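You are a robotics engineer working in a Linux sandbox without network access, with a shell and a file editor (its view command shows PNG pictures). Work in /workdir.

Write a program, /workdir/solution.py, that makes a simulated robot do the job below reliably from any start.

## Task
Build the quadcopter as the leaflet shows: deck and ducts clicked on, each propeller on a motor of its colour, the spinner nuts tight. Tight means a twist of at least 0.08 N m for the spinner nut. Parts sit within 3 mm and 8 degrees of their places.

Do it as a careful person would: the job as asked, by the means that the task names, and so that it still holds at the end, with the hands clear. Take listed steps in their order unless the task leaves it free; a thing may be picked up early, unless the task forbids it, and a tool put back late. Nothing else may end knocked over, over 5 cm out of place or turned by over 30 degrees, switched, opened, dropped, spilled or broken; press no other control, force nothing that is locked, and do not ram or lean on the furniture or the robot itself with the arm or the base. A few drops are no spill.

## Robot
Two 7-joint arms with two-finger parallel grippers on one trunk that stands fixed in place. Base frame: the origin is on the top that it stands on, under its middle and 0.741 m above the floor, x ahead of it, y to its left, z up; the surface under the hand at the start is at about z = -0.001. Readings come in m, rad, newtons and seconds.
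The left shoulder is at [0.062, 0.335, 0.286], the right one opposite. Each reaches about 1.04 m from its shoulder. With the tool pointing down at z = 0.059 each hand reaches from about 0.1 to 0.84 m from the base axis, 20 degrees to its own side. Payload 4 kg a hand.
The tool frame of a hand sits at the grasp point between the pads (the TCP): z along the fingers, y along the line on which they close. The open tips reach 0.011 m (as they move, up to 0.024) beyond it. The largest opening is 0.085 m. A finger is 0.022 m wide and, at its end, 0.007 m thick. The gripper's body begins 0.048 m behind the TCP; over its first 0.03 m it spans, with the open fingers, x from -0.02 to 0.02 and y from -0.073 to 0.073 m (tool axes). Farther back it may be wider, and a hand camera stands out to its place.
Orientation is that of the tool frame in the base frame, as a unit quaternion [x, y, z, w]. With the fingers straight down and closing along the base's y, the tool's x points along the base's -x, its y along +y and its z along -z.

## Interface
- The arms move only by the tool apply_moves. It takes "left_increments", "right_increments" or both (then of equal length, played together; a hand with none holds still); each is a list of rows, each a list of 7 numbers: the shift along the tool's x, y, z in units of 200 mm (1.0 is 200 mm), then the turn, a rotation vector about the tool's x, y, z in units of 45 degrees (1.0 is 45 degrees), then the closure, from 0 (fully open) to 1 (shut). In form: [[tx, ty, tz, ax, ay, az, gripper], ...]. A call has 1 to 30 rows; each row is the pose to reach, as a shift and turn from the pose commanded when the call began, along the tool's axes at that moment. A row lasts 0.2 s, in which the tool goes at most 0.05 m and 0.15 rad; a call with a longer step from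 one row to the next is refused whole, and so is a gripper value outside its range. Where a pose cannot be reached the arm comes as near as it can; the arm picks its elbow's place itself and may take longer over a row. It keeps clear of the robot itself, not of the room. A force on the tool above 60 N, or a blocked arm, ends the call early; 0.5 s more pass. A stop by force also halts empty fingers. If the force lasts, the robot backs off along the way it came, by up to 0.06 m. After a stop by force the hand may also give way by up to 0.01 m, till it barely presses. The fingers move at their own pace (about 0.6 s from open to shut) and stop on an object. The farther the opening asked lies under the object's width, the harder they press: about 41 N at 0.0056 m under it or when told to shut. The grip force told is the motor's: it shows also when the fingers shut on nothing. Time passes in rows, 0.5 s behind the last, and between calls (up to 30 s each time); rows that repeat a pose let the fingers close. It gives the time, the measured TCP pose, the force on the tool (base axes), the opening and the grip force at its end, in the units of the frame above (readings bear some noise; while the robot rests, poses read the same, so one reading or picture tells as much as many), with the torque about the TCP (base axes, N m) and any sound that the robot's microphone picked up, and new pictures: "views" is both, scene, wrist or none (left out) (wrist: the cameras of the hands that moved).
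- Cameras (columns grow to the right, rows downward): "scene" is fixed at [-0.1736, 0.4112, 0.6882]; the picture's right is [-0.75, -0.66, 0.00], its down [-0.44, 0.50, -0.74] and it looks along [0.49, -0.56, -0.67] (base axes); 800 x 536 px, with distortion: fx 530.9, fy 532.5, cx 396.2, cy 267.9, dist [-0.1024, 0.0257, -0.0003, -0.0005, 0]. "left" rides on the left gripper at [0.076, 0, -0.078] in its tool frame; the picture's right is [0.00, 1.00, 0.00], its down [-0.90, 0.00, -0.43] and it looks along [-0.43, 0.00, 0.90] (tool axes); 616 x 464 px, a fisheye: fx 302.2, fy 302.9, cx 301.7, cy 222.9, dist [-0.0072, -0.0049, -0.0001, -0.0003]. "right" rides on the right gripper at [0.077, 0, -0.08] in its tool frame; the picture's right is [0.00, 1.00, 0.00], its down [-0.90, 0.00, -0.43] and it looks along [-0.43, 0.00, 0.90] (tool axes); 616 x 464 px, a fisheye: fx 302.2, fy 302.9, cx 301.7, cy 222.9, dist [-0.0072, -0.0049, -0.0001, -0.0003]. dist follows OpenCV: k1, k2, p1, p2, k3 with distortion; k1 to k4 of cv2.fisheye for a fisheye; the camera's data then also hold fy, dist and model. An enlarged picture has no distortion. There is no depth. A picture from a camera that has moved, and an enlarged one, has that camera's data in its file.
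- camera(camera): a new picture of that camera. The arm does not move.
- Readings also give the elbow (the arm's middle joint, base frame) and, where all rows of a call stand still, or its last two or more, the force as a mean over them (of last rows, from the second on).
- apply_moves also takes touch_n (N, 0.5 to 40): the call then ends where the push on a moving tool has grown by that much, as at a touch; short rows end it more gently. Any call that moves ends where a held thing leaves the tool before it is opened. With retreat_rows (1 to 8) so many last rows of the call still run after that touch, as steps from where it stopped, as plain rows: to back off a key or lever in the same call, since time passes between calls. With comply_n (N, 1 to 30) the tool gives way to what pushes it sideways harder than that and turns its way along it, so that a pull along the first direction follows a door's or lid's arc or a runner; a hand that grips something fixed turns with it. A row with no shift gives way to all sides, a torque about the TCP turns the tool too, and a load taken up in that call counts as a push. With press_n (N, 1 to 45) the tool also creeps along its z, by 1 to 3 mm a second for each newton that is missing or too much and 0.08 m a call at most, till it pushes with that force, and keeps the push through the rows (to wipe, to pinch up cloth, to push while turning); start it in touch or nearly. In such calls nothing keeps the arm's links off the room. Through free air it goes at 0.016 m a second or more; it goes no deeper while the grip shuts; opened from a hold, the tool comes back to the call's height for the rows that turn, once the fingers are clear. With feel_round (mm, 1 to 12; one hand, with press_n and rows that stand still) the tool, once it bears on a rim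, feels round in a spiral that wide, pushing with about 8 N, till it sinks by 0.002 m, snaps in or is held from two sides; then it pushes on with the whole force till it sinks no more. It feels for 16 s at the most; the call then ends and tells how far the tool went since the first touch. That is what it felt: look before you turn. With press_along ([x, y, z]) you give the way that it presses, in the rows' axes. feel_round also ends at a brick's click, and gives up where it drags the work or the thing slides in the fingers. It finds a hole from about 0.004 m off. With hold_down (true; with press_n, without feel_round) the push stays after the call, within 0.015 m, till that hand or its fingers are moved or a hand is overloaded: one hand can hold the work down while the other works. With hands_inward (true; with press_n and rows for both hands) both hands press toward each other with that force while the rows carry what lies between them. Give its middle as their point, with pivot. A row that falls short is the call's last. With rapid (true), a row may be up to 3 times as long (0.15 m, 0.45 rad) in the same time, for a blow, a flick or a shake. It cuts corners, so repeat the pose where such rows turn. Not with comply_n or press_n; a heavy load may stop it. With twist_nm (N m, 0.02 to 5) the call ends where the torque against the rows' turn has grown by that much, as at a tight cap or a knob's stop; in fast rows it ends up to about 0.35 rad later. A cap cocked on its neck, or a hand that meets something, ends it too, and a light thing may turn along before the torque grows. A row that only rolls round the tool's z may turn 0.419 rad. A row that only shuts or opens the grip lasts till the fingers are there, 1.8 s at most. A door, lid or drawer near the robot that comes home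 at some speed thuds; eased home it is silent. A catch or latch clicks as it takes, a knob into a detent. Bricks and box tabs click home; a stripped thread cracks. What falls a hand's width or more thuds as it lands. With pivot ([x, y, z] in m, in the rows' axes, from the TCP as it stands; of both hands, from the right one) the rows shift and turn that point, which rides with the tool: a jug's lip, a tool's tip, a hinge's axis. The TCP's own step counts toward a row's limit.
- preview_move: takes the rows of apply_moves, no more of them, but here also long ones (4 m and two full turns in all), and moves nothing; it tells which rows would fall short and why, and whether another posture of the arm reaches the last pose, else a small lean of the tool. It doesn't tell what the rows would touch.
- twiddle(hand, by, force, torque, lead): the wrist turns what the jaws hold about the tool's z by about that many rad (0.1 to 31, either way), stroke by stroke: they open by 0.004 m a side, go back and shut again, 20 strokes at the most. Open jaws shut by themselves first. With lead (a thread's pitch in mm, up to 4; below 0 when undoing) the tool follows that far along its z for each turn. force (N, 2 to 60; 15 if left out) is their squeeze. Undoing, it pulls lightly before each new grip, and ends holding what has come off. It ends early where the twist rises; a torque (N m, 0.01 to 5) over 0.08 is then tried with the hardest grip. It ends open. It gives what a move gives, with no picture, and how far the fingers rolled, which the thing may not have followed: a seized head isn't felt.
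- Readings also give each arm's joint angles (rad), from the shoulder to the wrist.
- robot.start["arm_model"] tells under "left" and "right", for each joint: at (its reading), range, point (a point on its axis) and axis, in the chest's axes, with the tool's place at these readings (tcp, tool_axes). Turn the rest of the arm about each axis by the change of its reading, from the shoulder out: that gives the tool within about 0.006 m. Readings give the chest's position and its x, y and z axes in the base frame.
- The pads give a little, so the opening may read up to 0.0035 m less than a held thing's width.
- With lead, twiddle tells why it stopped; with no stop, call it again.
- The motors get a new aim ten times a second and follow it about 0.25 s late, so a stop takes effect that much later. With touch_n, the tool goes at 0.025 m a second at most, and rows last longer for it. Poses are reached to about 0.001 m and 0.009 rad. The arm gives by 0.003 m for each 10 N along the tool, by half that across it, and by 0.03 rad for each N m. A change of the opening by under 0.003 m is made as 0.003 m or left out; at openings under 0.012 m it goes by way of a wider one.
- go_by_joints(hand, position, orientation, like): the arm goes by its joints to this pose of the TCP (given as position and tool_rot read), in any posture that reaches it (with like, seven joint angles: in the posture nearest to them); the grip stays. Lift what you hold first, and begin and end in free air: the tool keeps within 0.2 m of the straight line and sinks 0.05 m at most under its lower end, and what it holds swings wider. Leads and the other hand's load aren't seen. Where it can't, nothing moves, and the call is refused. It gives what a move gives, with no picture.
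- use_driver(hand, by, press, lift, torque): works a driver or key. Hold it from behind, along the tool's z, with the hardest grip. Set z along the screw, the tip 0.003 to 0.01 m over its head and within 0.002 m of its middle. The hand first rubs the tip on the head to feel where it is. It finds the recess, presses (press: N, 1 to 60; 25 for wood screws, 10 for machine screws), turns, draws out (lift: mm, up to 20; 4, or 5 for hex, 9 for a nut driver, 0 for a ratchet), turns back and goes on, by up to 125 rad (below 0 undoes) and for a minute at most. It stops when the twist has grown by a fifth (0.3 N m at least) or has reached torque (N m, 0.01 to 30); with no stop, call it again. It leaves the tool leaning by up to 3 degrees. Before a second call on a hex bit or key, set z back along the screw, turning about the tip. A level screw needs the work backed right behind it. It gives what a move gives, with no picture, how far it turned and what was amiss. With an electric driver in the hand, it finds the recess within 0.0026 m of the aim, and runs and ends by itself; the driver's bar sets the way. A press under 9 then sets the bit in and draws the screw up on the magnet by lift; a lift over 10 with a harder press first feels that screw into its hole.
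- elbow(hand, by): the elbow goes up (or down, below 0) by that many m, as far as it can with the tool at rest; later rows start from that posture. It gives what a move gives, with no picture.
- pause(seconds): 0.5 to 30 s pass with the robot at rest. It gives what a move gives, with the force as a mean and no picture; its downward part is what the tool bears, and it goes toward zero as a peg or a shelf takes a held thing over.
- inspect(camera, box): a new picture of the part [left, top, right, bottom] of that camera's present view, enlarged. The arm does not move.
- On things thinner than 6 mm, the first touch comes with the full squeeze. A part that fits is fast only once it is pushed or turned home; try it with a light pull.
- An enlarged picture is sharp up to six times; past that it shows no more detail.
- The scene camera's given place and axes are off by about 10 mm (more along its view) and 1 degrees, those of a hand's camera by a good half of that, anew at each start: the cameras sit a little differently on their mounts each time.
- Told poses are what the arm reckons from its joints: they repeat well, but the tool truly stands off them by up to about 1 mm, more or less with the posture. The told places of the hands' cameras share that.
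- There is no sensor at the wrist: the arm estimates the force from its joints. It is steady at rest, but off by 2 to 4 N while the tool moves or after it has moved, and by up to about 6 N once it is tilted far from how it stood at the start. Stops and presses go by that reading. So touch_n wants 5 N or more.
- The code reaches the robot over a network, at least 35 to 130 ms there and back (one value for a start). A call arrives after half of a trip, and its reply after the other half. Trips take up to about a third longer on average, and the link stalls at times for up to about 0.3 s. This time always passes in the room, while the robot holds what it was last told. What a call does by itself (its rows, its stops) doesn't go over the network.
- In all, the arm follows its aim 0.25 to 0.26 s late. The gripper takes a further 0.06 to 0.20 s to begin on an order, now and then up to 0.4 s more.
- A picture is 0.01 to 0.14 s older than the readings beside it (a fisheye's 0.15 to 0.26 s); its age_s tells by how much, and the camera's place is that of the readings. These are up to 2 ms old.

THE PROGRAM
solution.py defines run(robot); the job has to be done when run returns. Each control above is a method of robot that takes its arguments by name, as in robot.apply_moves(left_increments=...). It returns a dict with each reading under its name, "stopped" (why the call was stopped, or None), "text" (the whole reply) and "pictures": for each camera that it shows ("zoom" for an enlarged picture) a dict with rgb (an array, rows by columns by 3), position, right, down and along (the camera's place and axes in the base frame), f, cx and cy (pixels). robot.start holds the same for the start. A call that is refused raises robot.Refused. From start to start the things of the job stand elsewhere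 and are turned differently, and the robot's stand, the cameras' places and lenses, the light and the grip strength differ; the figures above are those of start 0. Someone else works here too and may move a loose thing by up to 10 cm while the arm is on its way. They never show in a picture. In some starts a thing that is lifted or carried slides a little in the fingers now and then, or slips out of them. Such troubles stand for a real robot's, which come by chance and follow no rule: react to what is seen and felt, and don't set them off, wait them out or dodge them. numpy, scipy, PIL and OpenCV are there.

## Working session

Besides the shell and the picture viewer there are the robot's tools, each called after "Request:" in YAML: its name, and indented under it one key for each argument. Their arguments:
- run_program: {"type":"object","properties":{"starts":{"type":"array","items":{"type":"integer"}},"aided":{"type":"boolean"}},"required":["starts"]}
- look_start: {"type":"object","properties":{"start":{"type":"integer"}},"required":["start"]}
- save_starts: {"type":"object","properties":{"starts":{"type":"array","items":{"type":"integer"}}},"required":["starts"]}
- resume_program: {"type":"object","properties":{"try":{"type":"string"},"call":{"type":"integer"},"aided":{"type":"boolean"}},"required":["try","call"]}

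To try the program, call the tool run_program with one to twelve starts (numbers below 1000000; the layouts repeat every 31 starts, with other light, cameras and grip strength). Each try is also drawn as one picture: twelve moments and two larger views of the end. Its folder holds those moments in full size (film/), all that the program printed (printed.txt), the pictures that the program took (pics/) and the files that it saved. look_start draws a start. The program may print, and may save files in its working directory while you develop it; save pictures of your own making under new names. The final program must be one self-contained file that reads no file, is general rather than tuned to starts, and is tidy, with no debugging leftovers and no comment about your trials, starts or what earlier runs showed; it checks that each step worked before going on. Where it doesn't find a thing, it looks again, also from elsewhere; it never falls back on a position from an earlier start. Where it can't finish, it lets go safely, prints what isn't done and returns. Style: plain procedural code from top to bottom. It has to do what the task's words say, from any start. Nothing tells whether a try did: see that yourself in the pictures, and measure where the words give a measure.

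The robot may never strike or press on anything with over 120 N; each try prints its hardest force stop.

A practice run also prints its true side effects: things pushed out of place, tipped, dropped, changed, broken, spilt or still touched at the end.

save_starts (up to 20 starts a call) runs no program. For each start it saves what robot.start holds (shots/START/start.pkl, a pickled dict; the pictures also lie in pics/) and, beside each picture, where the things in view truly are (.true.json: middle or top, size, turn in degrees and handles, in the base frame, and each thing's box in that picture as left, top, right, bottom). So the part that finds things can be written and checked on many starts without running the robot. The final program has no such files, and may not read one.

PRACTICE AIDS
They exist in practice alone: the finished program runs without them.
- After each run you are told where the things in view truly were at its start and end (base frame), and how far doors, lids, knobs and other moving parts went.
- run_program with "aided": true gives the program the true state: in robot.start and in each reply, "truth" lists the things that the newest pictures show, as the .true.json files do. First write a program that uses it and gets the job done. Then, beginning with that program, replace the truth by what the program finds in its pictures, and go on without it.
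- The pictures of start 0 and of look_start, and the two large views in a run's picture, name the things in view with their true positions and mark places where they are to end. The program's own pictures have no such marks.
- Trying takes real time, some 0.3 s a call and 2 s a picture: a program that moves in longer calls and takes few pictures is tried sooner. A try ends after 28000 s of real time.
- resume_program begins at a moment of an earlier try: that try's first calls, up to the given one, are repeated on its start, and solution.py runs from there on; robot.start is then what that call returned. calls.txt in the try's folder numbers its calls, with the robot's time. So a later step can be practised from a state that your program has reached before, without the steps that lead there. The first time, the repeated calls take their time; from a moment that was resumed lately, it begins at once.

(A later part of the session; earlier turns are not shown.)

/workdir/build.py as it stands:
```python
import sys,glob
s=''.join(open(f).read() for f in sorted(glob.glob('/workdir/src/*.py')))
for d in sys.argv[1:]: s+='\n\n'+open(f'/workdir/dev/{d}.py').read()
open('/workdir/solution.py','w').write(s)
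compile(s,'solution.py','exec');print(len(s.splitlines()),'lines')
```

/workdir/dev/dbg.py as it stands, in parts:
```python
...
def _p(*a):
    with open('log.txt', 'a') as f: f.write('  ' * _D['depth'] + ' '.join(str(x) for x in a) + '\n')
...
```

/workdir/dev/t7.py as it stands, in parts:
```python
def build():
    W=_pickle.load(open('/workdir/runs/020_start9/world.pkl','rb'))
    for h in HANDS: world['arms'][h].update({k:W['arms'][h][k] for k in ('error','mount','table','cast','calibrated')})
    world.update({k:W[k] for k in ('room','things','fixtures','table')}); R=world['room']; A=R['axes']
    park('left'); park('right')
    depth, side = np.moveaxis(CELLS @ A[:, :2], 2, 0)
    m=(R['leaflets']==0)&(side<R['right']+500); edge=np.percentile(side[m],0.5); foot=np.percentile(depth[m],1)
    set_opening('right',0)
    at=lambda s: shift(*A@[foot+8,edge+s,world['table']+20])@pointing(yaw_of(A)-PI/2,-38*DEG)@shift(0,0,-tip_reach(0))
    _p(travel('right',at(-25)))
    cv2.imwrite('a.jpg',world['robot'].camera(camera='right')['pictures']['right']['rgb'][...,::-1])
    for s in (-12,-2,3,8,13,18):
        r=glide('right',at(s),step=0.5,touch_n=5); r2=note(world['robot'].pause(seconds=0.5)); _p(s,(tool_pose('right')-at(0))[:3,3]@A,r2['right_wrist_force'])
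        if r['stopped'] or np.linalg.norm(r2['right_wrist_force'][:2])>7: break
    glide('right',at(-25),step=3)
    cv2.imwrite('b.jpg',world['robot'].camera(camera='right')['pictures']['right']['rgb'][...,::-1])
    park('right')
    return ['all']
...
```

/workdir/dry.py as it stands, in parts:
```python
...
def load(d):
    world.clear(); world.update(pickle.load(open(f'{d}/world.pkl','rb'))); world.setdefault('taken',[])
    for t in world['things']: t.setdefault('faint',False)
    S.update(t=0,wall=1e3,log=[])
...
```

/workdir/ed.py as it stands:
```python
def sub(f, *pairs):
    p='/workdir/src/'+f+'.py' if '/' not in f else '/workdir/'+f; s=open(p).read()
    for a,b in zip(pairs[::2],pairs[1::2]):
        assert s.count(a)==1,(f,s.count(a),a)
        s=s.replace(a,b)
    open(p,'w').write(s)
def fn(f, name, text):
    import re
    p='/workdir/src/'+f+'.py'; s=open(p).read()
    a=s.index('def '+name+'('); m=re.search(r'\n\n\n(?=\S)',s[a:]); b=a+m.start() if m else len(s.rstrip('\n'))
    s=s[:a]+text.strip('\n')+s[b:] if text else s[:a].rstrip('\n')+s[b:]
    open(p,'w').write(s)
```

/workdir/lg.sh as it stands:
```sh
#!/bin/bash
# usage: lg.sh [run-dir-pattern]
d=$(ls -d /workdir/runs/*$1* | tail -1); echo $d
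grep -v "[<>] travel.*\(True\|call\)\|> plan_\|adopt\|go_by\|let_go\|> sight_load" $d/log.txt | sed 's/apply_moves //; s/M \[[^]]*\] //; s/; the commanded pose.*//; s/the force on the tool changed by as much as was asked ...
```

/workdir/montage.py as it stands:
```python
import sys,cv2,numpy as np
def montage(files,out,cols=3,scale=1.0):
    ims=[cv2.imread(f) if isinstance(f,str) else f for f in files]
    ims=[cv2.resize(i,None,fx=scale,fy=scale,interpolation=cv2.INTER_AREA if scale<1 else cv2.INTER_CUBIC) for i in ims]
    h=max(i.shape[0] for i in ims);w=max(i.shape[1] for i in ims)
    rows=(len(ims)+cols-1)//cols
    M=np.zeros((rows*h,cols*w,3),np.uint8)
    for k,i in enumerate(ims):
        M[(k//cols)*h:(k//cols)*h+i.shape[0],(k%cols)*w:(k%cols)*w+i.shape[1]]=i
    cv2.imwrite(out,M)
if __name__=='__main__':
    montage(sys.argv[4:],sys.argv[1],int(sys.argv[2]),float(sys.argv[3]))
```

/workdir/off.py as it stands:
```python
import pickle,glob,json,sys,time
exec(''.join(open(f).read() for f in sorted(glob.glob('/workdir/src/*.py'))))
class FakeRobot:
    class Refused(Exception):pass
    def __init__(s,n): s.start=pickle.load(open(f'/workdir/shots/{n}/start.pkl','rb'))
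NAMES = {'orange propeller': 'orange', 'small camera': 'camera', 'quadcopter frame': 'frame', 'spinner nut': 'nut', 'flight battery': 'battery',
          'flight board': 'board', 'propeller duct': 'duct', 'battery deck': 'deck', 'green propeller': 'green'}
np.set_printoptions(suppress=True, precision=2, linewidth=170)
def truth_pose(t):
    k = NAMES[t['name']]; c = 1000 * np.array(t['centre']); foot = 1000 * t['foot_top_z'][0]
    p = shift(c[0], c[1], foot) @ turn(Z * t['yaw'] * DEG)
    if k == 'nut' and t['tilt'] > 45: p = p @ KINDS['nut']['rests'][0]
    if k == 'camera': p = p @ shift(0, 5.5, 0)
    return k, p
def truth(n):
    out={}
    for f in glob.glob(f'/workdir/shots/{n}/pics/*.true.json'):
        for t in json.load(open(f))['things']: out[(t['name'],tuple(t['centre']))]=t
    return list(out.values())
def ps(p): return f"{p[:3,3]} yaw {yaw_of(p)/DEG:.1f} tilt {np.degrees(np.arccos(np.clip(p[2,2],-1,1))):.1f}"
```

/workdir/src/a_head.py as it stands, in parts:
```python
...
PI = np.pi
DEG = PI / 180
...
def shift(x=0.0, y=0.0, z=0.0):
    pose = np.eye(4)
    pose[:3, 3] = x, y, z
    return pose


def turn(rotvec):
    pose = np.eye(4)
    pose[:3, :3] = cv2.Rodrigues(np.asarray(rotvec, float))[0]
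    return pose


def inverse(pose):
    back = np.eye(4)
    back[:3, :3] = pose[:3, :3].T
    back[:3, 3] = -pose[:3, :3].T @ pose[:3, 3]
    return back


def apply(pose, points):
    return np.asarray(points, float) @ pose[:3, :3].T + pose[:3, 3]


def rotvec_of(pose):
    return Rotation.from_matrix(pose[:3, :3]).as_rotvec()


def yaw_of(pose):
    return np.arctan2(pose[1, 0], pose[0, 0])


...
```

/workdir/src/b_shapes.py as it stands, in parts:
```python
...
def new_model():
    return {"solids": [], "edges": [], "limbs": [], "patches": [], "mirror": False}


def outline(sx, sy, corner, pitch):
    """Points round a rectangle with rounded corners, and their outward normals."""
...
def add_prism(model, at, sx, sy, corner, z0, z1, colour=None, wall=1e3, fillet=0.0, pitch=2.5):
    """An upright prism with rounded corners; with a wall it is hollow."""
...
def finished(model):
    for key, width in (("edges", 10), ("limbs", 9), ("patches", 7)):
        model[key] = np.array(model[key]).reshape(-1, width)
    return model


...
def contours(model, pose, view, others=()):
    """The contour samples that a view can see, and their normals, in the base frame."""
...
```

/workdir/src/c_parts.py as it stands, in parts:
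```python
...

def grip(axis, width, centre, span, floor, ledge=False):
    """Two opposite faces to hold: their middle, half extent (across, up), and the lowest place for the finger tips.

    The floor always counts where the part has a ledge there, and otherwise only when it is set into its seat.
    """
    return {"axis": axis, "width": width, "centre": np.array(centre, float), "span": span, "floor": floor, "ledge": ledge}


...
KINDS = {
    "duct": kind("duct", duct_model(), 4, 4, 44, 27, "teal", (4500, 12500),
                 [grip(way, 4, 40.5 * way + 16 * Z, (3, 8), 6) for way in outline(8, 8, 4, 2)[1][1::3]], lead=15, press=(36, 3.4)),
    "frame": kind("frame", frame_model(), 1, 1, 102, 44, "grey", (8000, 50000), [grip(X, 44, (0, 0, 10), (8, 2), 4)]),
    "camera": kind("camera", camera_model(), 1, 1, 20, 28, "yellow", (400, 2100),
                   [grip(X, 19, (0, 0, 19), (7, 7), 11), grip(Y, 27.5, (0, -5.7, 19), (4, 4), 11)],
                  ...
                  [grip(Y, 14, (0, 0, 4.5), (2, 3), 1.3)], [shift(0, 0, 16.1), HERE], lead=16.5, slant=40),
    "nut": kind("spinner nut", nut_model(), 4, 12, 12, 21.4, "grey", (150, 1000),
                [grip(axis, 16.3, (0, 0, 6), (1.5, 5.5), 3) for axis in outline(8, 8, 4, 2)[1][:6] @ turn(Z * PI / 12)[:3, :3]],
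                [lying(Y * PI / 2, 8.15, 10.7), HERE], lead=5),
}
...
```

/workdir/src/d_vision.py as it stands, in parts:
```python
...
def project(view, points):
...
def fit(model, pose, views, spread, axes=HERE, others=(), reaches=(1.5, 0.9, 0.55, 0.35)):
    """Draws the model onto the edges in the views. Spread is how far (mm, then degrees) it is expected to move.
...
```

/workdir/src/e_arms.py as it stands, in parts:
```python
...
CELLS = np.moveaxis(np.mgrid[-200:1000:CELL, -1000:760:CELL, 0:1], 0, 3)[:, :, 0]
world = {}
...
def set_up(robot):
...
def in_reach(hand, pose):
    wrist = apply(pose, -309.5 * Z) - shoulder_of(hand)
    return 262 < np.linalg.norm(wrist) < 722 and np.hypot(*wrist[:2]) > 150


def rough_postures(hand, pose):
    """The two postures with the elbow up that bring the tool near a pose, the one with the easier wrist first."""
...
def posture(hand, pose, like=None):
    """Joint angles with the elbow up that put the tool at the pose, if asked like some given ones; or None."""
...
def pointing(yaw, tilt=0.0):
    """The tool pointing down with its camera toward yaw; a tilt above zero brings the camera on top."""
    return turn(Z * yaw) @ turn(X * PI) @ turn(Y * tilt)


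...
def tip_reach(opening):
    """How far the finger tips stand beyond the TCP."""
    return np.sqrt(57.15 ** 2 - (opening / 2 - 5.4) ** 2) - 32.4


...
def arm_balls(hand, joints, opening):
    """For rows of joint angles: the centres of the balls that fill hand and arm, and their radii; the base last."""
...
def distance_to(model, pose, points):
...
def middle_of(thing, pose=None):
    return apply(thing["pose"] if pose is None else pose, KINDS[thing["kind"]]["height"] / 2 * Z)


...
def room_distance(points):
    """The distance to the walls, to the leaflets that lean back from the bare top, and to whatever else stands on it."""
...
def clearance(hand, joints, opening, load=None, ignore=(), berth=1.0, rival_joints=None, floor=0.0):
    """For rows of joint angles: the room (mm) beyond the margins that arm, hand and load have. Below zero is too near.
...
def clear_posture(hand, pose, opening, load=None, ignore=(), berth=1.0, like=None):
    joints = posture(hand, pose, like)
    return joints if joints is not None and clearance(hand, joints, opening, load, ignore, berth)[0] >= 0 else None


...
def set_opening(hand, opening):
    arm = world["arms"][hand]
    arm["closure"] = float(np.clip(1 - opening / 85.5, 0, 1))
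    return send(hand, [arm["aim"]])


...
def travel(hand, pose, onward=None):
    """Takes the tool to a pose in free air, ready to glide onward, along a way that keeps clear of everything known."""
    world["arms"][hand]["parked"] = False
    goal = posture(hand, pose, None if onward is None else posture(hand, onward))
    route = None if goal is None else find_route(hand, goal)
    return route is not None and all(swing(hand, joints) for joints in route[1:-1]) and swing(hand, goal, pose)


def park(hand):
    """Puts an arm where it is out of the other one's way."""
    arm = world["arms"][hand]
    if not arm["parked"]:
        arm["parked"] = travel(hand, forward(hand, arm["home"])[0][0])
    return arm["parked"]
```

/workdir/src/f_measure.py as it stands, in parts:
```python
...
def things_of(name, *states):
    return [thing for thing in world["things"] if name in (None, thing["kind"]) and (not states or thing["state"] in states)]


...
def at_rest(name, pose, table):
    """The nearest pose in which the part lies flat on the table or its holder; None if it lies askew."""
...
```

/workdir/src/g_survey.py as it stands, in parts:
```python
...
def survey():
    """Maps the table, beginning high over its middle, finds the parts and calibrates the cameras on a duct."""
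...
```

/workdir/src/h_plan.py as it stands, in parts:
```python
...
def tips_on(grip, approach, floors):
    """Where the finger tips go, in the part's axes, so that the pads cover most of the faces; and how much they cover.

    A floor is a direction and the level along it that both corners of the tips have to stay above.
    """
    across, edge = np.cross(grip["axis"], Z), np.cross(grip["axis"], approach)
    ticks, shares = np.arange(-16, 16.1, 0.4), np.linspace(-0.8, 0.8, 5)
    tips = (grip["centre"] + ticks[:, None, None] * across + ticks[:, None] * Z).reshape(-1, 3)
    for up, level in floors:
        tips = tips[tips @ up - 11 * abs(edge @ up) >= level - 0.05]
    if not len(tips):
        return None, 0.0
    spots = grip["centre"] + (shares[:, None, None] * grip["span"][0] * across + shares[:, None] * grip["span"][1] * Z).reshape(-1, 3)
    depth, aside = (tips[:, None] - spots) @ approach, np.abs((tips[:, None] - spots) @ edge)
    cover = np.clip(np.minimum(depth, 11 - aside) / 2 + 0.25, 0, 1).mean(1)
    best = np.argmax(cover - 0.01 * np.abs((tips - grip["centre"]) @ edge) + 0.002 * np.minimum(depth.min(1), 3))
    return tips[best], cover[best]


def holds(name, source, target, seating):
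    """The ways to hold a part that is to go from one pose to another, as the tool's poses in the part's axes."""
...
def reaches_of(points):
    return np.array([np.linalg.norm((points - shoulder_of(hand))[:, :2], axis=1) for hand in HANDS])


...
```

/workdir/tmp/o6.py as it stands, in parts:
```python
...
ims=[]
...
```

View /workdir/tmp/m.png

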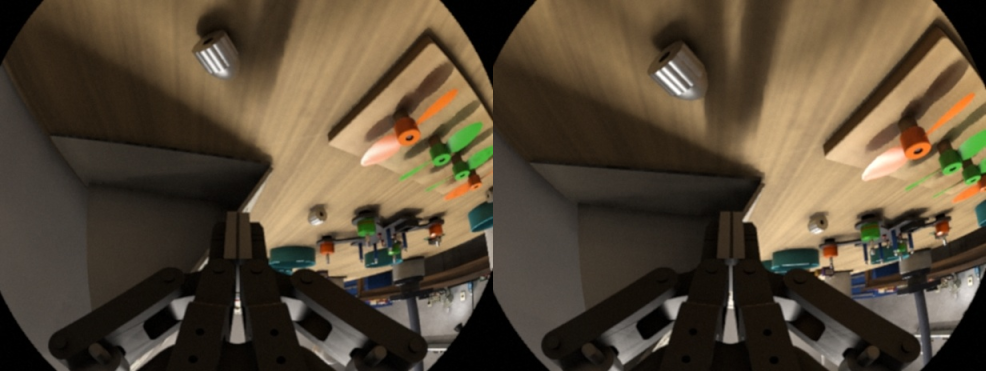

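```bash
cd /workdir
python3 - <<'E'
exec(open('ed.py').read())
sub('dev/t7.py','''    at=lambda s: shift(*A@[foot+8,edge+s,world['table']+20])@pointing(yaw_of(A)-PI/2,-38*DEG)@shift(0,0,-tip_reach(0))
    _p(travel('right',at(-25)))
''','''    at=lambda s: shift(*A@[foot+12,edge+s,world['table']+12])@pointing(yaw_of(A)+15*DEG,35*DEG)@turn(Z*PI/2)@shift(0,0,-tip_reach(0))
    if clear_posture('right',at(-25),0,berth=3) is None or not travel('right',at(-25)): return ['no way']
''')
E
python3 build.py dbg t7; python3 - <<'E'
__name__='x'; exec(open('/workdir/dry.py').read()); load('runs/020_start9'); R=world['room']; A=R['axes']
depth, side = np.moveaxis(CELLS @ A[:, :2], 2, 0)
m=(R['leaflets']==0)&(side<R['right']+500); edge=np.percentile(side[m],0.5); foot=np.percentile(depth[m],1)
at=lambda s: shift(*A@[foot+12,edge+s,world['table']+12])@pointing(yaw_of(A)+15*DEG,35*DEG)@turn(Z*PI/2)@shift(0,0,-tip_reach(0))
print(at(0)); park('left');park('right'); set_opening('right',0); print(travel('right',at(-25)))
for s in (-25,0,18):
    j=posture('right',at(s)); c,r=arm_balls('right',j,0); d=room_distance(c[0])-r; print(clearance('right',j,0), d[r>8].min())
E
```

```text
2120 lines
[[   0.39   -0.75    0.53  582.14]
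 [  -0.92   -0.32    0.23 -312.69]
 [   0.     -0.57   -0.82   23.71]
 [   0.      0.      0.      1.  ]]
True
[9.75] 22.525330118721335
[-8.] 10.76630396595639
[-8.] 7.759182069536237
```

Request:
run_program:
  starts: [9]

```text
start 9: the program ran to its end; ended at 65 s after 22 calls; force stops 0; side effects: none; picture: runs/023_start9/film.png
truly, at the start (base frame, m): quadcopter frame middle [0.36, -0.213, 0.014], turned 8.0 degrees; flight board middle [0.176, -0.202, -0.001], turned 91.0 degrees; small camera middle [0.347, -0.464, 0.006], turned 137.0 degrees; flight battery middle [0.582, -0.517, 0.006], turned -91.0 degrees; orange propeller middle [0.404, -0.384, 0.013], turned -94.0 degrees; green propeller middle [0.445, -0.387, 0.013], turned -94.0 degrees; green propeller middle [0.487, -0.39, 0.013], turned -94.0 degrees; orange propeller middle [0.529, -0.392, 0.013], turned -94.0 degrees; battery deck middle [0.125, -0.462, -0.001], turned 44.0 degrees; propeller duct middle [0.214, -0.084, 0.006], turned 147.0 degrees; propeller duct middle [0.204, -0.342, 0.006], turned -84.0 degrees; propeller duct middle [0.41, 0.068, 0.006], turned -71.0 degrees; propeller duct middle [0.423, -0.048, 0.006], turned 0.0 degrees; spinner nut middle [0.493, -0.236, 0.0], turned 85.0 degrees; spinner nut middle [0.284, -0.374, 0.0], turned -140.0 degrees; spinner nut middle [0.293, -0.451, 0.0], turned 76.0 degrees
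truly, at the end (base frame, m): quadcopter frame middle [0.36, -0.213, 0.014], turned 8.0 degrees; flight board middle [0.176, -0.202, -0.001], turned 91.0 degrees; small camera middle [0.347, -0.464, 0.006], turned 137.0 degrees; flight battery middle [0.582, -0.517, 0.006], turned -91.0 degrees; orange propeller middle [0.404, -0.384, 0.013], turned -94.0 degrees; green propeller middle [0.445, -0.387, 0.013], turned -94.0 degrees; green propeller middle [0.487, -0.39, 0.013], turned -94.0 degrees; orange propeller middle [0.529, -0.392, 0.013], turned -94.0 degrees; battery deck middle [0.125, -0.462, -0.001], turned 44.0 degrees; propeller duct middle [0.214, -0.084, 0.006], turned 147.0 degrees; propeller duct middle [0.204, -0.342, 0.006], turned -84.0 degrees; propeller duct middle [0.41, 0.068, 0.006], turned -71.0 degrees; propeller duct middle [0.423, -0.048, 0.006], turned 0.0 degrees; spinner nut middle [0.493, -0.236, 0.0], turned 85.0 degrees; spinner nut middle [0.284, -0.374, 0.0], turned -140.0 degrees; spinner nut middle [0.293, -0.451, 0.0], turned 76.0 degrees
Not fitted: all.
```

```bash
cd /workdir && ./lg.sh 023 | grep -v THING; python3 montage.py tmp/m.png 2 0.8 runs/023_start9/{a,b}.jpg
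```

```text
/workdir/runs/023_start9
 SWING left delta [-1.14 -0.46 -0.03 0.57 0.01 -0.11 -2.33] max 2.33 time 7.5 joint err 0.218 pose err [0.46 0.01]
#7 {'touch_n': 5} pos [ 583.8 -324.9 24.5] F [-1.7, 1.1, -1.3] open 0.0 33.3 []
#8 pause {'seconds': 0.5} pos [ 583.8 -324.8 24.4] F [-1.6, 1.0, -1.3] open 0.0 33.3 []
-12 [ -0.1 -12.22 0.69] [-1.6, 1.0, -1.3]
#9 {'touch_n': 5} pos [ 582.7 -314.8 23.8] F [-1.1, 0.3, 1.7] open 0.0 33.8 []
#10 pause {'seconds': 0.5} pos [ 582.6 -314.8 23.7] F [-1.1, 0.3, 1.8] open 0.0 33.5 []
-2 [ 0.15 -2.15 -0.01] [-1.1, 0.3, 1.8]
#11 {'touch_n': 5} pos [ 581.8 -309.3 23.4] F [-0.7, 0.0, 0.8] open 0.0 33.2 []
#12 pause {'seconds': 0.5} pos [ 581.7 -309.4 23.3] F [-0.8, 0.3, 1.0] open 0.0 33.6 []
3 [ 0.04 3.32 -0.41] [-0.8, 0.3, 1.0]
#13 {'touch_n': 5} pos [ 581.3 -304.7 24.3] F [-3.6, -0.5, 0.8] open 0.0 33.8 []
#14 pause {'seconds': 0.5} pos [ 581.3 -304.7 24.2] F [-3.4, -0.3, 0.7] open 0.0 33.1 []
8 [0.31 8.03 0.49] [-3.4, -0.3, 0.7]
#15 {'touch_n': 5} pos [ 580.5 -300. 23.5] F [-2.6, -0.9, 2.4] open 0.0 33.5 []
#16 pause {'seconds': 0.5} pos [ 580.4 -300. 23.4] F [-2.3, -0.9, 2.3] open 0.0 33.4 []
13 [ 0.1 12.81 -0.31] [-2.3, -0.9, 2.3]
#17 {'touch_n': 5} pos [ 579.3 -294.7 24.1] F [-1.9, -0.5, 1.3] open 0.0 33.7 []
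#18 pause {'seconds': 0.5} pos [ 579.4 -294.7 24.2] F [-2.1, -0.3, 1.2] open 0.0 33.4 []
18 [-0.13 18.2 0.49] [-2.1, -0.3, 1.2]
 SWING right delta [ 0.25 -0.43 0.05 -0.52 -0.41 1.07 0.91] max 1.07 time 3.8 joint err 0.133 pose err [0.41 0. ]
TIME 65.1 calls 22 real 43
ARM left True [ 0.95 0.88 -7.55] [ 2.48 4. -6.27] -7.98
ARM right True [ 0.51 -2.44 -3.47] [ 3.17 4.85 -7.76] -8.73
ROOM {'front': -72, 'right': -650, 'back': 726} 8.25
```

View /workdir/tmp/m.png

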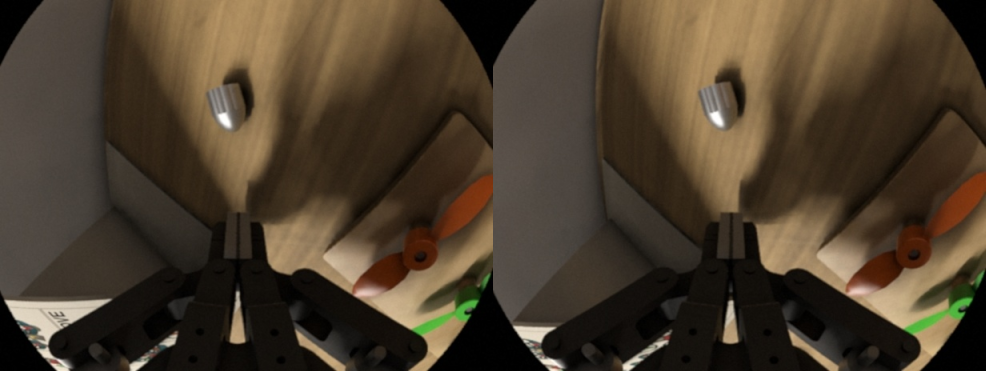

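```bash
cd /workdir
python3 - <<'E'
exec(open('ed.py').read())
sub('c_parts','def grip(axis, width, centre, span, floor, ledge=False):','def grip(axis, width, centre, span, floor, ledge=False, up=Z):',
'''"floor": floor, "ledge": ledge}
''','''"floor": floor, "ledge": ledge, "up": up}


def nut_grips():
    """A nut is held by its flats, or, where a lying one leaves no room for that, aslant or by its ends."""
    flats = [grip(axis, 16.3, (0, 0, 6), (1.5, 5.5), 3) for axis in outline(8, 8, 4, 2)[1][:6] @ turn(Z * PI / 12)[:3, :3]]
    return flats + [grip(np.cos(a) * Y + np.sin(a) * Z, min(23.2, 16.3 + 9.3 * abs(a)), (0, 0, 9.5), (3, 1.5), 3, up=X)
                    for a in np.r_[-75:0:15, 15:91:15] * DEG]
''',
'''(150, 1000),
                [grip(axis, 16.3, (0, 0, 6), (1.5, 5.5), 3) for axis in outline(8, 8, 4, 2)[1][:6] @ turn(Z * PI / 12)[:3, :3]],
                [lying''','''(150, 1000), nut_grips(),
                [lying''')
sub('h_plan','''across, edge = np.cross(grip["axis"], Z), np.cross(grip["axis"], approach)''','''across, upward, edge = np.cross(grip["axis"], grip["up"]), grip["up"], np.cross(grip["axis"], approach)''',
'ticks[:, None] * Z)','ticks[:, None] * upward)','grip["span"][1] * Z)','grip["span"][1] * upward)')
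E
cat > tmp/a13.py <<'E'
__name__='x'; exec(open('/workdir/dry.py').read())
def why(hand,T,o,t):
    if not in_reach(hand,T): return 'reach'
    j=posture(hand,T)
    if j is None: return 'ik'+str([np.round(j,1).tolist() for j in rough_postures(hand,T)][0])
    c,r=arm_balls(hand,j,o); base=c[0,-10:]; c,r=c[0,:-12],r[:-12]; s=np.where(r>41,20,0)
    D={'own':np.linalg.norm(c[:,None]-base,axis=2).min(1)-58-r+np.where(r>42,1e3,0),'room':room_distance(c)-r-s,'table':c[:,2]-world['table']+1-r-s}
    for i,(m,p,g) in enumerate(world['fixtures']): D['fix%d'%i]=distance_to(m,p,c)-g-r
    for x in things_of(None,'loose'):
        if x is not t: D[x['kind']+str(id(x))[-3:]]=distance_to(KINDS[x['kind']]['model'],x['pose'],c)-r-1
    return ' '.join('%s%.0f(r%d)'%(k,v.min(),r[v.argmin()]) for k,v in D.items() if v.min()<2) or 'OK'
if len(sys.argv)>1:
  for d,k in (('017_start5','deck'),('020_start9','deck'),('020_start16','camera'),('020_start12','orange')):
    load('runs/'+d); t=min(things_of(k),key=lambda t:reaches_of(middle_of(t)[None])[1,0]); rest=at_rest(k,t['pose'],world['table']); print(d,k)
    for h in holds(k,rest,shift(0,0,world['table']),False):
        T=rest@h['tool']; w=why('right',T,h['width']+8,t)
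        if w!='reach': print('  w%d z%s xup %.1f'%(h['width'],T[:3,2],T[2,0]),w, why('right',T@shift(0,0,-45),h['width']+8,t)[:20], why('right',shift(0,0,45)@T,h['width']+8,t)[:20])
E
python3 tmp/a13.py 1
```

```text
017_start5 deck
  w37 z[ 0.23  0.45 -0.87] xup 0.5 ik[-1.8, 0.7, 0.0, 2.3, -0.2, 0.6, 3.1] ik[-1.8, 0.6, 0.0, 2 ik[-1.8, 0.6, 0.0, 2
  w37 z[ 0.23  0.45 -0.87] xup -0.5 room-112(r42) room-133(r42) room-112(r42)
  w37 z[ 0.29  0.57 -0.77] xup 0.6 ik[-1.8, 0.8, 0.0, 2.2, -0.2, 0.8, 3.1] ik[-1.9, 0.7, 0.0, 2 ik[-1.8, 0.7, 0.0, 2
  w37 z[ 0.35  0.68 -0.64] xup 0.8 ik[-1.9, 1.0, 0.0, 2.1, -0.2, 1.0, 3.1] ik[-1.9, 0.9, 0.0, 2 ik[-1.9, 0.8, 0.0, 2
  w59 z[-0.45  0.23 -0.87] xup 0.5 room-55(r50) ik[-0.9, 0.6, 0.0, 2 ik[-1.0, 0.6, 0.0, 2
  w59 z[-0.45  0.23 -0.87] xup -0.5 room-24(r50) room-19(r42) room-13(r42)
  w37 z[ 0.39  0.77 -0.5 ] xup 0.9 ik[-1.9, 1.1, 0.0, 1.9, -0.2, 1.2, 3.1] ik[-1.9, 1.0, 0.0, 1 ik[-1.9, 1.0, 0.0, 2
  w37 z[ 0.29  0.57 -0.77] xup -0.6 room-157(r42) room-184(r42) room-156(r42)
  w59 z[-0.57  0.29 -0.77] xup 0.6 ik[-0.9, 0.8, 0.0, 2.3, 0.4, 0.7, 3.1] ik[-0.9, 0.7, 0.0, 2 ik[-0.9, 0.7, 0.0, 2
  w59 z[-0.68  0.35 -0.64] xup 0.8 ik[-0.9, 1.0, 0.0, 2.2, 0.4, 0.9, 3.1] ik[-0.8, 0.9, 0.0, 2 ik[-0.9, 0.8, 0.0, 2
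  w59 z[-0.77  0.39 -0.5 ] xup 0.9 ik[-0.8, 1.1, 0.0, 2.1, 0.4, 1.0, 3.1] ik[-0.8, 1.0, 0.0, 2 ik[-0.8, 1.0, 0.0, 2
  w59 z[ 0.77 -0.39 -0.5 ] xup 0.9 ik[-3.1, 1.2, 0.0, 2.5, -0.8, 0.7, -2.7] ik[-3.1, 1.1, 0.0, 2 reach
  w59 z[-0.57  0.29 -0.77] xup -0.6 room-32(r50) room-33(r42) room-25(r42)
  w37 z[ 0.35  0.68 -0.64] xup -0.8 room-194(r42) room-227(r42) room-194(r42)
  w59 z[-0.68  0.35 -0.64] xup -0.8 room-42(r50) room-45(r42) room-36(r42)
  w37 z[ 0.39  0.77 -0.5 ] xup -0.9 room-223(r42) table-17(r22) room-261(r42) room-223(r42)
  w59 z[-0.77  0.39 -0.5 ] xup -0.9 room-51(r50) table-19(r22) room-54(r42) camera3 room-44(r42)
  w59 z[ 0.77 -0.39 -0.5 ] xup -0.9 ik[-3.1, 1.2, 0.0, 2.5, -0.8, 0.7, 0.4] ik[-3.1, 1.1, 0.0, 2 reach
020_start9 deck
  w37 z[-0.35  0.36 -0.87] xup -0.5 room-33(r42) room-51(r42) room-32(r42)
  w37 z[-0.35  0.36 -0.87] xup 0.5 ik[-1.0, 0.7, 0.0, 2.3, 0.1, 0.6, -3.1] ik[-0.9, 0.6, 0.0, 2 ik[-1.0, 0.6, 0.0, 2
  w37 z[-0.44  0.46 -0.77] xup 0.6 ik[-0.9, 0.8, 0.0, 2.2, 0.1, 0.8, -3.1] ik[-0.9, 0.8, 0.0, 2 ik[-0.9, 0.7, 0.0, 2
  w37 z[-0.53  0.55 -0.64] xup 0.8 ik[-0.9, 1.0, 0.0, 2.0, 0.1, 1.0, -3.1] ik[-0.9, 0.9, 0.0, 1 ik[-0.9, 0.8, 0.0, 2
  w37 z[-0.6   0.63 -0.5 ] xup 0.9 ik[-0.9, 1.1, 0.0, 1.9, 0.1, 1.2, -3.1] ik[-0.9, 1.1, 0.0, 1 ik[-0.9, 1.0, 0.0, 1
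  w37 z[-0.44  0.46 -0.77] xup -0.6 room-70(r42) room-94(r42) room-70(r42)
  w59 z[ 0.46  0.44 -0.77] xup 0.6 room-57(r50) ik[-1.9, 0.7, 0.0, 2 ik[-1.9, 0.7, 0.0, 2
  w59 z[ 0.55  0.53 -0.64] xup 0.8 ik[-1.9, 1.0, 0.0, 2.3, -0.5, 0.8, -3.1] ik[-2.0, 0.9, 0.0, 2 ik[-1.9, 0.8, 0.0, 2
  w59 z[ 0.63  0.6  -0.5 ] xup 0.9 ik[-2.0, 1.1, 0.0, 2.1, -0.4, 1.0, -3.1] ik[-2.0, 1.0, 0.0, 2 ik[-2.0, 1.0, 0.0, 2
  w59 z[-0.63 -0.6  -0.5 ] xup 0.9 duct944-13(r20) OK OK
  w59 z[ 0.46  0.44 -0.77] xup -0.6 room-39(r50) room-41(r42) room-25(r42)
  w37 z[-0.53  0.55 -0.64] xup -0.8 room-102(r42) room-130(r42) room-102(r42)
  w59 z[ 0.55  0.53 -0.64] xup -0.8 room-59(r50) room-67(r42) room-47(r42)
  w37 z[-0.6   0.63 -0.5 ] xup -0.9 room-126(r42) table-17(r22) room-158(r42) room-126(r42)
  w59 z[ 0.63  0.6  -0.5 ] xup -0.9 room-78(r50) table-19(r22) room-87(r42) room-65(r42)
  w59 z[-0.63 -0.6  -0.5 ] xup -0.9 table-19(r22) duct944-16(r22) duct944-22(r22) duct944-0(r22)
020_start16 camera
  w19 z[-0.5   0.03 -0.87] xup -0.5 room-18(r50) room-21(r42) room-17(r42)
  w19 z[-0.5   0.03 -0.87] xup 0.5 room-43(r50) ik[-0.6, 0.6, 0.0, 2 ik[-0.7, 0.5, 0.0, 2
  w27 z[ 0.02  0.34 -0.94] xup 0.3 ik[-1.4, 0.6, 0.0, 2.4, -0.2, 0.5, 3.1] ik[-1.4, 0.5, 0.0, 2 ik[-1.4, 0.5, 0.0, 2
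  w27 z[ 0.02  0.34 -0.94] xup -0.3 room-76(r42) room-90(r42) room-75(r42)
  w19 z[-0.64  0.04 -0.77] xup 0.6 room-56(r50) ik[-0.6, 0.7, 0.0, 2 ik[-0.6, 0.7, 0.0, 2
  w27 z[ 0.03  0.5  -0.87] xup 0.5 ik[-1.4, 0.7, 0.0, 2.3, -0.2, 0.7, 3.1] ik[-1.4, 0.6, 0.0, 2 ik[-1.4, 0.6, 0.0, 2
  w27 z[ 0.03  0.5  -0.87] xup -0.5 room-125(r42) room-147(r42) room-125(r42)
  w19 z[-0.76  0.04 -0.64] xup 0.8 ik[-0.5, 0.9, 0.0, 2.2, 0.5, 0.9, -3.1] ik[-0.5, 0.9, 0.0, 2 ik[-0.5, 0.8, 0.0, 2
  w27 z[ 0.04  0.64 -0.77] xup 0.6 ik[-1.5, 0.8, 0.0, 2.1, -0.1, 0.9, 3.1] ik[-1.5, 0.8, 0.0, 2 ik[-1.5, 0.7, 0.0, 2
  w19 z[-0.64  0.04 -0.77] xup -0.6 room-27(r50) room-33(r42) room-27(r42)
  w19 z[ 0.86 -0.05 -0.5 ] xup 0.9 room1(r50) OK OK
  w19 z[-0.86  0.05 -0.5 ] xup 0.9 ik[-0.5, 1.1, 0.0, 2.1, 0.4, 1.1, -3.1] ik[-0.5, 1.0, 0.0, 2 ik[-0.5, 0.9, 0.0, 2
  w27 z[ 0.04  0.76 -0.64] xup 0.8 ik[-1.5, 1.0, 0.0, 2.0, -0.1, 1.1, 3.1] ik[-1.5, 0.9, 0.0, 1 ik[-1.5, 0.8, 0.0, 2
  w27 z[ 0.04  0.64 -0.77] xup -0.6 room-170(r42) room-198(r42) room-169(r42)
  w27 z[ 0.05  0.86 -0.5 ] xup 0.9 ik[-1.5, 1.1, 0.0, 1.8, -0.1, 1.3, 3.1] ik[-1.5, 1.1, 0.0, 1 ik[-1.5, 1.0, 0.0, 1
  w19 z[-0.76  0.04 -0.64] xup -0.8 room-36(r50) room-42(r42) room-35(r42)
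  w27 z[ 0.04  0.76 -0.64] xup -0.8 room-209(r42) room-242(r42) room-208(r42)
  w19 z[ 0.86 -0.05 -0.5 ] xup -0.9 table-17(r22) OK OK
  w19 z[-0.86  0.05 -0.5 ] xup -0.9 room-43(r50) table-17(r22) room-50(r42) room-42(r42)
  w27 z[ 0.05  0.86 -0.5 ] xup -0.9 room-241(r42) table-17(r22) room-279(r42) room-241(r42)
020_start12 orange
  w14 z[ 0.14  0.63 -0.77] xup 0.6 room-99(r50) ik[-1.3, 0.7, 0.0, 2 ik[-1.3, 0.6, 0.0, 2
  w14 z[ 0.16  0.75 -0.64] xup 0.8 ik[-1.4, 0.9, 0.0, 2.3, -0.4, 0.8, -3.1] ik[-1.4, 0.8, 0.0, 2 ik[-1.4, 0.8, 0.0, 2
  w14 z[ 0.14  0.63 -0.77] xup -0.6 room-115(r50) room-109(r42) room-80(r42)
  w14 z[-0.18 -0.85 -0.5 ] xup 0.9 room-11(r42) ik[0.9, 1.0, 0.0, 2. OK
  w14 z[ 0.18  0.85 -0.5 ] xup 0.9 ik[-1.4, 1.0, 0.0, 2.1, -0.4, 1.0, -3.1] ik[-1.4, 1.0, 0.0, 2 ik[-1.4, 0.9, 0.0, 2
  w14 z[ 0.16  0.75 -0.64] xup -0.8 room-152(r50) room-157(r42) room-123(r42)
  w14 z[-0.18 -0.85 -0.5 ] xup -0.9 room-8(r42) table-4(r22) OK OK
  w14 z[ 0.18  0.85 -0.5 ] xup -0.9 room-185(r50) table-4(r22) room-196(r42) room-157(r42)
```

```bash
cd /workdir && cat runs/020*/log.txt runs/021*/log.txt| grep SWING | sed 's/.*SWING \([a-z]*\).*joint err \([0-9.]*\).*/\2/' | sort -n | tr '\n' ' '; echo; cat runs/020*/calls.txt | grep -c go_by; grep go_by runs/020_start9/calls.txt | head -3; python3 - <<'E'
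exec(open('/workdir/off.py').read()); set_up(FakeRobot(0)); print(world['arms']['right']['range'].T, world['arms']['right']['home'],world['arms']['left']['home'])
E
```

```text
0.103 0.103 0.104 0.106 0.107 0.108 0.113 0.113 0.114 0.114 0.116 0.117 0.119 0.119 0.122 0.122 0.125 0.127 0.127 0.128 0.132 0.132 0.134 0.138 0.143 0.145 0.147 0.148 0.149 0.150 0.155 0.156 0.160 0.161 0.163 0.163 0.164 0.165 0.168 0.174 0.180 0.186 0.186 0.194 0.198 0.199 0.199 0.202 0.218 0.223 0.224 0.225 0.225 0.230 0.233 0.243 0.249 0.266 0.273 0.277 0.279 0.291 0.297 0.305 0.307 0.319 0.319 0.321 0.326 0.327 0.336 0.352 0.372 0.382 0.413 0.428 0.441 0.447 0.450 0.466 0.508 0.513 0.531 0.539 0.540 0.547 0.551 0.564 0.579 0.583 0.595 0.608 0.609 0.617 0.663 0.683 0.699 0.754 0.759 0.762 0.768 0.785 0.816 0.832 0.843 0.849 0.871 0.896 0.897 0.897 0.912 0.945 0.949 0.950 0.956 0.963 0.978 1.013 1.025 1.039 1.040 1.075 1.131 1.141 1.212 1.247 1.283 1.316 1.322 1.326 1.353 1.354 1.375 1.375 1.376 1.380 1.385 1.387 1.395 1.510 1.519 1.535 1.540 1.545 1.562 1.567 1.590 1.694 1.706 1.733 1.738 1.757 1.758 1.764 1.767 1.787 1.792 1.864 1.899 1.906 1.909 1.913 1.976 1.995 2.000 2.010 2.035 2.056 2.061 2.097 2.192 2.224 2.232 2.256 2.264 2.295 2.328 2.419 2.428 2.514 2.529 2.606 2.651 2.681 2.746 2.752 2.766 2.773 3.038 3.053 3.053 3.069 3.368 4.304 5.030 5.049 5.505 5.528 
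569
3 9.4 s go_by_joints
4 18.3 s go_by_joints
6 22.8 s go_by_joints
[[-3.05 -2.2  -3.05  0.03 -3.05 -2.04 -3.05]
 [ 3.05  2.2   3.05  2.53  3.05  2.04  3.05]] [ 0.22 -0.06  0.    1.08 -0.01  1.77  0.03] [-0.24 -0.03  0.    1.78  0.    1.39 -0.06]
```

```bash
cd /workdir && grep -B1 SWING runs/020_start9/log.txt runs/020_start4/log.txt | grep -v '^--' | sed 's/runs.020_//; s/log.txt.//; s/  */ /g; s/max.*joint err/ERR/; s/pose err.*//; s/\[call.*//' | head -70; grep -n "like" runs/020_start9/solution.py | head; ls dev; cat dev/t5.py
```

```text
start9/ > travel left [349.8 400. 340. ] yaw 17.2 tilt 180.0 
start9/ SWING left delta [-1.14 -0.46 -0.03 0.57 0.01 -0.11 -2.33] ERR 0.225 
start9/ > travel right [ 465.37 -443.35 299.44] yaw -15.6 tilt 165.0 
start9/ SWING right delta [-0.15 0.23 0.01 -0.23 -0.2 -0.44 2.33] ERR 0.103 
start9/ > travel right [ 399.8 -250. 580. ] yaw 14.3 tilt 159.9 
start9/ SWING right delta [ 0.42 -0.22 -0. -1.36 -0. 1.24 0.01] ERR 0.168 
start9/> travel left [349.8 400. 340. ] yaw 17.2 tilt 180.0 
start9/ SWING left delta [-1.03 -0.74 0.09 0.04 0.45 0.49 -2.3 ] ERR 0.180 
start4/ > travel left [350.03 400.01 340. ] yaw 17.2 tilt 180.0 
start4/ SWING left delta [-1.15 -0.44 -0.09 0.49 0.04 -0.05 -2.37] ERR 0.143 
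start4/ > travel right [ 56.3 -27.4 310. ] yaw 90.7 tilt 180.0 
start4/ SWING right delta [ 0.89 -0.59 0. 0.83 -0. -0.23 -0. ] ERR 0.119 
679:def posture(hand, pose, like=None):
680:    """Joint angles with the elbow up that put the tool at the pose, if asked like some given ones; or None."""
684:    dislike = np.array([0, 0, 1, 0, 0.08, 0, 0])
685:    for joints in rough_postures(hand, pose) if like is None else [like]:
692:            step = np.linalg.solve(jacobian.T @ jacobian + 2e-4 * np.diag(dislike + 0.1), jacobian.T @ error - 2e-4 * dislike * joints)
820:def clear_posture(hand, pose, opening, load=None, ignore=(), berth=1.0, like=None):
821:    joints = posture(hand, pose, like)
930:        reply = note(world["robot"].go_by_joints(hand=hand, position=(pose[:3, 3] / 1000).tolist(), like=joints.tolist(),
1189:    view.update(pixels=project(view, cells).astype(np.float32), seen=seen, explained=np.zeros_like(seen),
1209:    mask = np.zeros_like(view["seen"])
dbg.py
t1.py
t2.py
t3.py
t4.py
t5.py
t6.py
t7.py
def run(robot):
    robot = _Robot(robot); set_up(robot)
    try: survey()
    except Exception: _p(_tb.format_exc())
    _report(); _map('map'); _pickle.dump(dict(views=[{k: v for k, v in w.items() if k not in ('masks', 'pixels')} for w in world['views']], zooms=_D['zooms'], start=robot.start), open('survey.pkl', 'wb'))
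    _save_world('world.pkl')
```

```bash
cd /workdir && for d in runs/020*; do echo $d $(grep SWING $d/log.txt | sed 's/.*joint err \([0-9.]*\).*/\1/' | tr '\n' ' ' | cut -c1-150); done
```

```text
runs/020_start10 0.103 0.127 0.319 0.107 0.279 0.134
runs/020_start11 0.127 0.186 0.161
runs/020_start12 0.108 0.199 0.149
runs/020_start13 2.192 1.039 4.304 1.767 0.963 1.322 1.757 0.897 2.232 0.163 0.202 1.764 1.247 0.896 1.976 0.950 2.000 0.912 1.913 0.832 1.787 1.395 1.375 1.353 0.551
runs/020_start15 0.119 0.233 0.163
runs/020_start16 0.114 0.145 0.147 0.116
runs/020_start17 0.164 0.155
runs/020_start18 0.114 0.122 0.225 0.224 0.117 0.128
runs/020_start4 0.143 0.119
runs/020_start6 0.138 0.132
runs/020_start8 0.160 0.104 0.106 0.186 0.150 0.156
runs/020_start9 0.225 0.103 0.168 0.180
```

```bash
cd /workdir && cat > tmp/a14.py <<'E'
exec(open('/workdir/off.py').read())
M=new_model(); add_prism(M, turn(-Y*63*DEG)@shift(148.5,210), 297,420,0,-2,0,'grey',pitch=8); finished(M); ims=[]
for d in open('worlds.txt').read().split():
    D=pickle.load(open(f'{d}/survey.pkl','rb')); world.clear(); world.update(pickle.load(open(f'{d}/world.pkl','rb')))
    R=world['room']; A=R['axes']; depth,side=(CELLS[R['leaflets']==0]@A)[:,:2].T; edge=np.sort(side)[10]; foot=np.sort(depth[side<edge+100])[10]
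    P=shift(*A@[foot,edge,world['table']])@turn(Z*yaw_of(A))
    views=[v for v in D['views'] if v['hand']=='right' and np.linalg.norm(v['pose'][:3,3]-P[:3,3])<650]
    f=fit(M,P,views,(10,10,.5,.1,2,3),axes=P,reaches=(12,8,5,3,3)); r=inverse(P)@f['pose']
    print(d[-7:],len(views),r[:3,3].round(1),(rotvec_of(r)/DEG).round(1),'%.2f'%f['edges'])
    v=min(views,key=lambda v:np.linalg.norm(project(v,apply(P,[60,0,100]))-[300,150])); im=v['rgb'][...,::-1].copy()
    for u in project(v,contours(M,f['pose'],v)[0]): cv2.circle(im,(int(u[0]),int(u[1])),1,(255,0,255),-1)
    ims.append(im)
cv2.imwrite('tmp/m.png',cv2.resize(np.vstack([np.hstack(ims[1:4]),np.hstack(ims[8:11])]),None,fx=.8,fy=.8))
E
python3 tmp/a14.py
```

```text
_start0 11 [-6.3  5.8  4.5] [ 0.1  2.6 -0.1] 0.82
_start1 8 [-7.2  7.6  3.2] [ 0.1  2.4 -2.3] 0.73
_start2 7 [-5.9  6.6  4.6] [0.2 2.7 0.8] 0.78
_start3 8 [-6.1  7.4  3.9] [ 0.2  2.8 -0.9] 0.94
_start4 7 [-5.1  9.4  3.5] [0.2 2.6 0.8] 0.93
_start5 10 [-6.7  4.9  1.8] [ 0.1  2.5 -0.8] 0.75
_start6 10 [-6.3  2.1  3.4] [0.  2.7 0. ] 0.89
_start7 7 [-3.9  4.2  2.7] [ 0.3 -0.4 -0.7] 0.58
_start8 11 [-8.5 13.7  3.5] [ 0.2  2.7 -5.3] 0.86
_start9 12 [-8.6  4.   0.6] [ 0.1  2.4 -1.6] 0.69
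start10 11 [-4.9  2.   3.9] [0.2 2.7 0.5] 0.90
start11 7 [-7.5  5.7  5.5] [ 0.3  3.2 -0.4] 0.81
start12 13 [-9.1  7.1  4.6] [ 0.3  3.4 -0.3] 0.64
start15 9 [-6.6 11.   4.7] [ 0.1  2.9 -0.2] 0.93
start16 9 [-4.8  5.6  4.1] [0.1 2.7 1. ] 0.73
start17 8 [-5.2  5.2  2.5] [ 0.3  2.7 -0.2] 0.79
start18 12 [-9.   2.9  2. ] [-0.1  2.5 -2.2] 0.69
start19 8 [-7.5  5.1  1.7] [ 0.1  2.4 -0.2] 0.80
```

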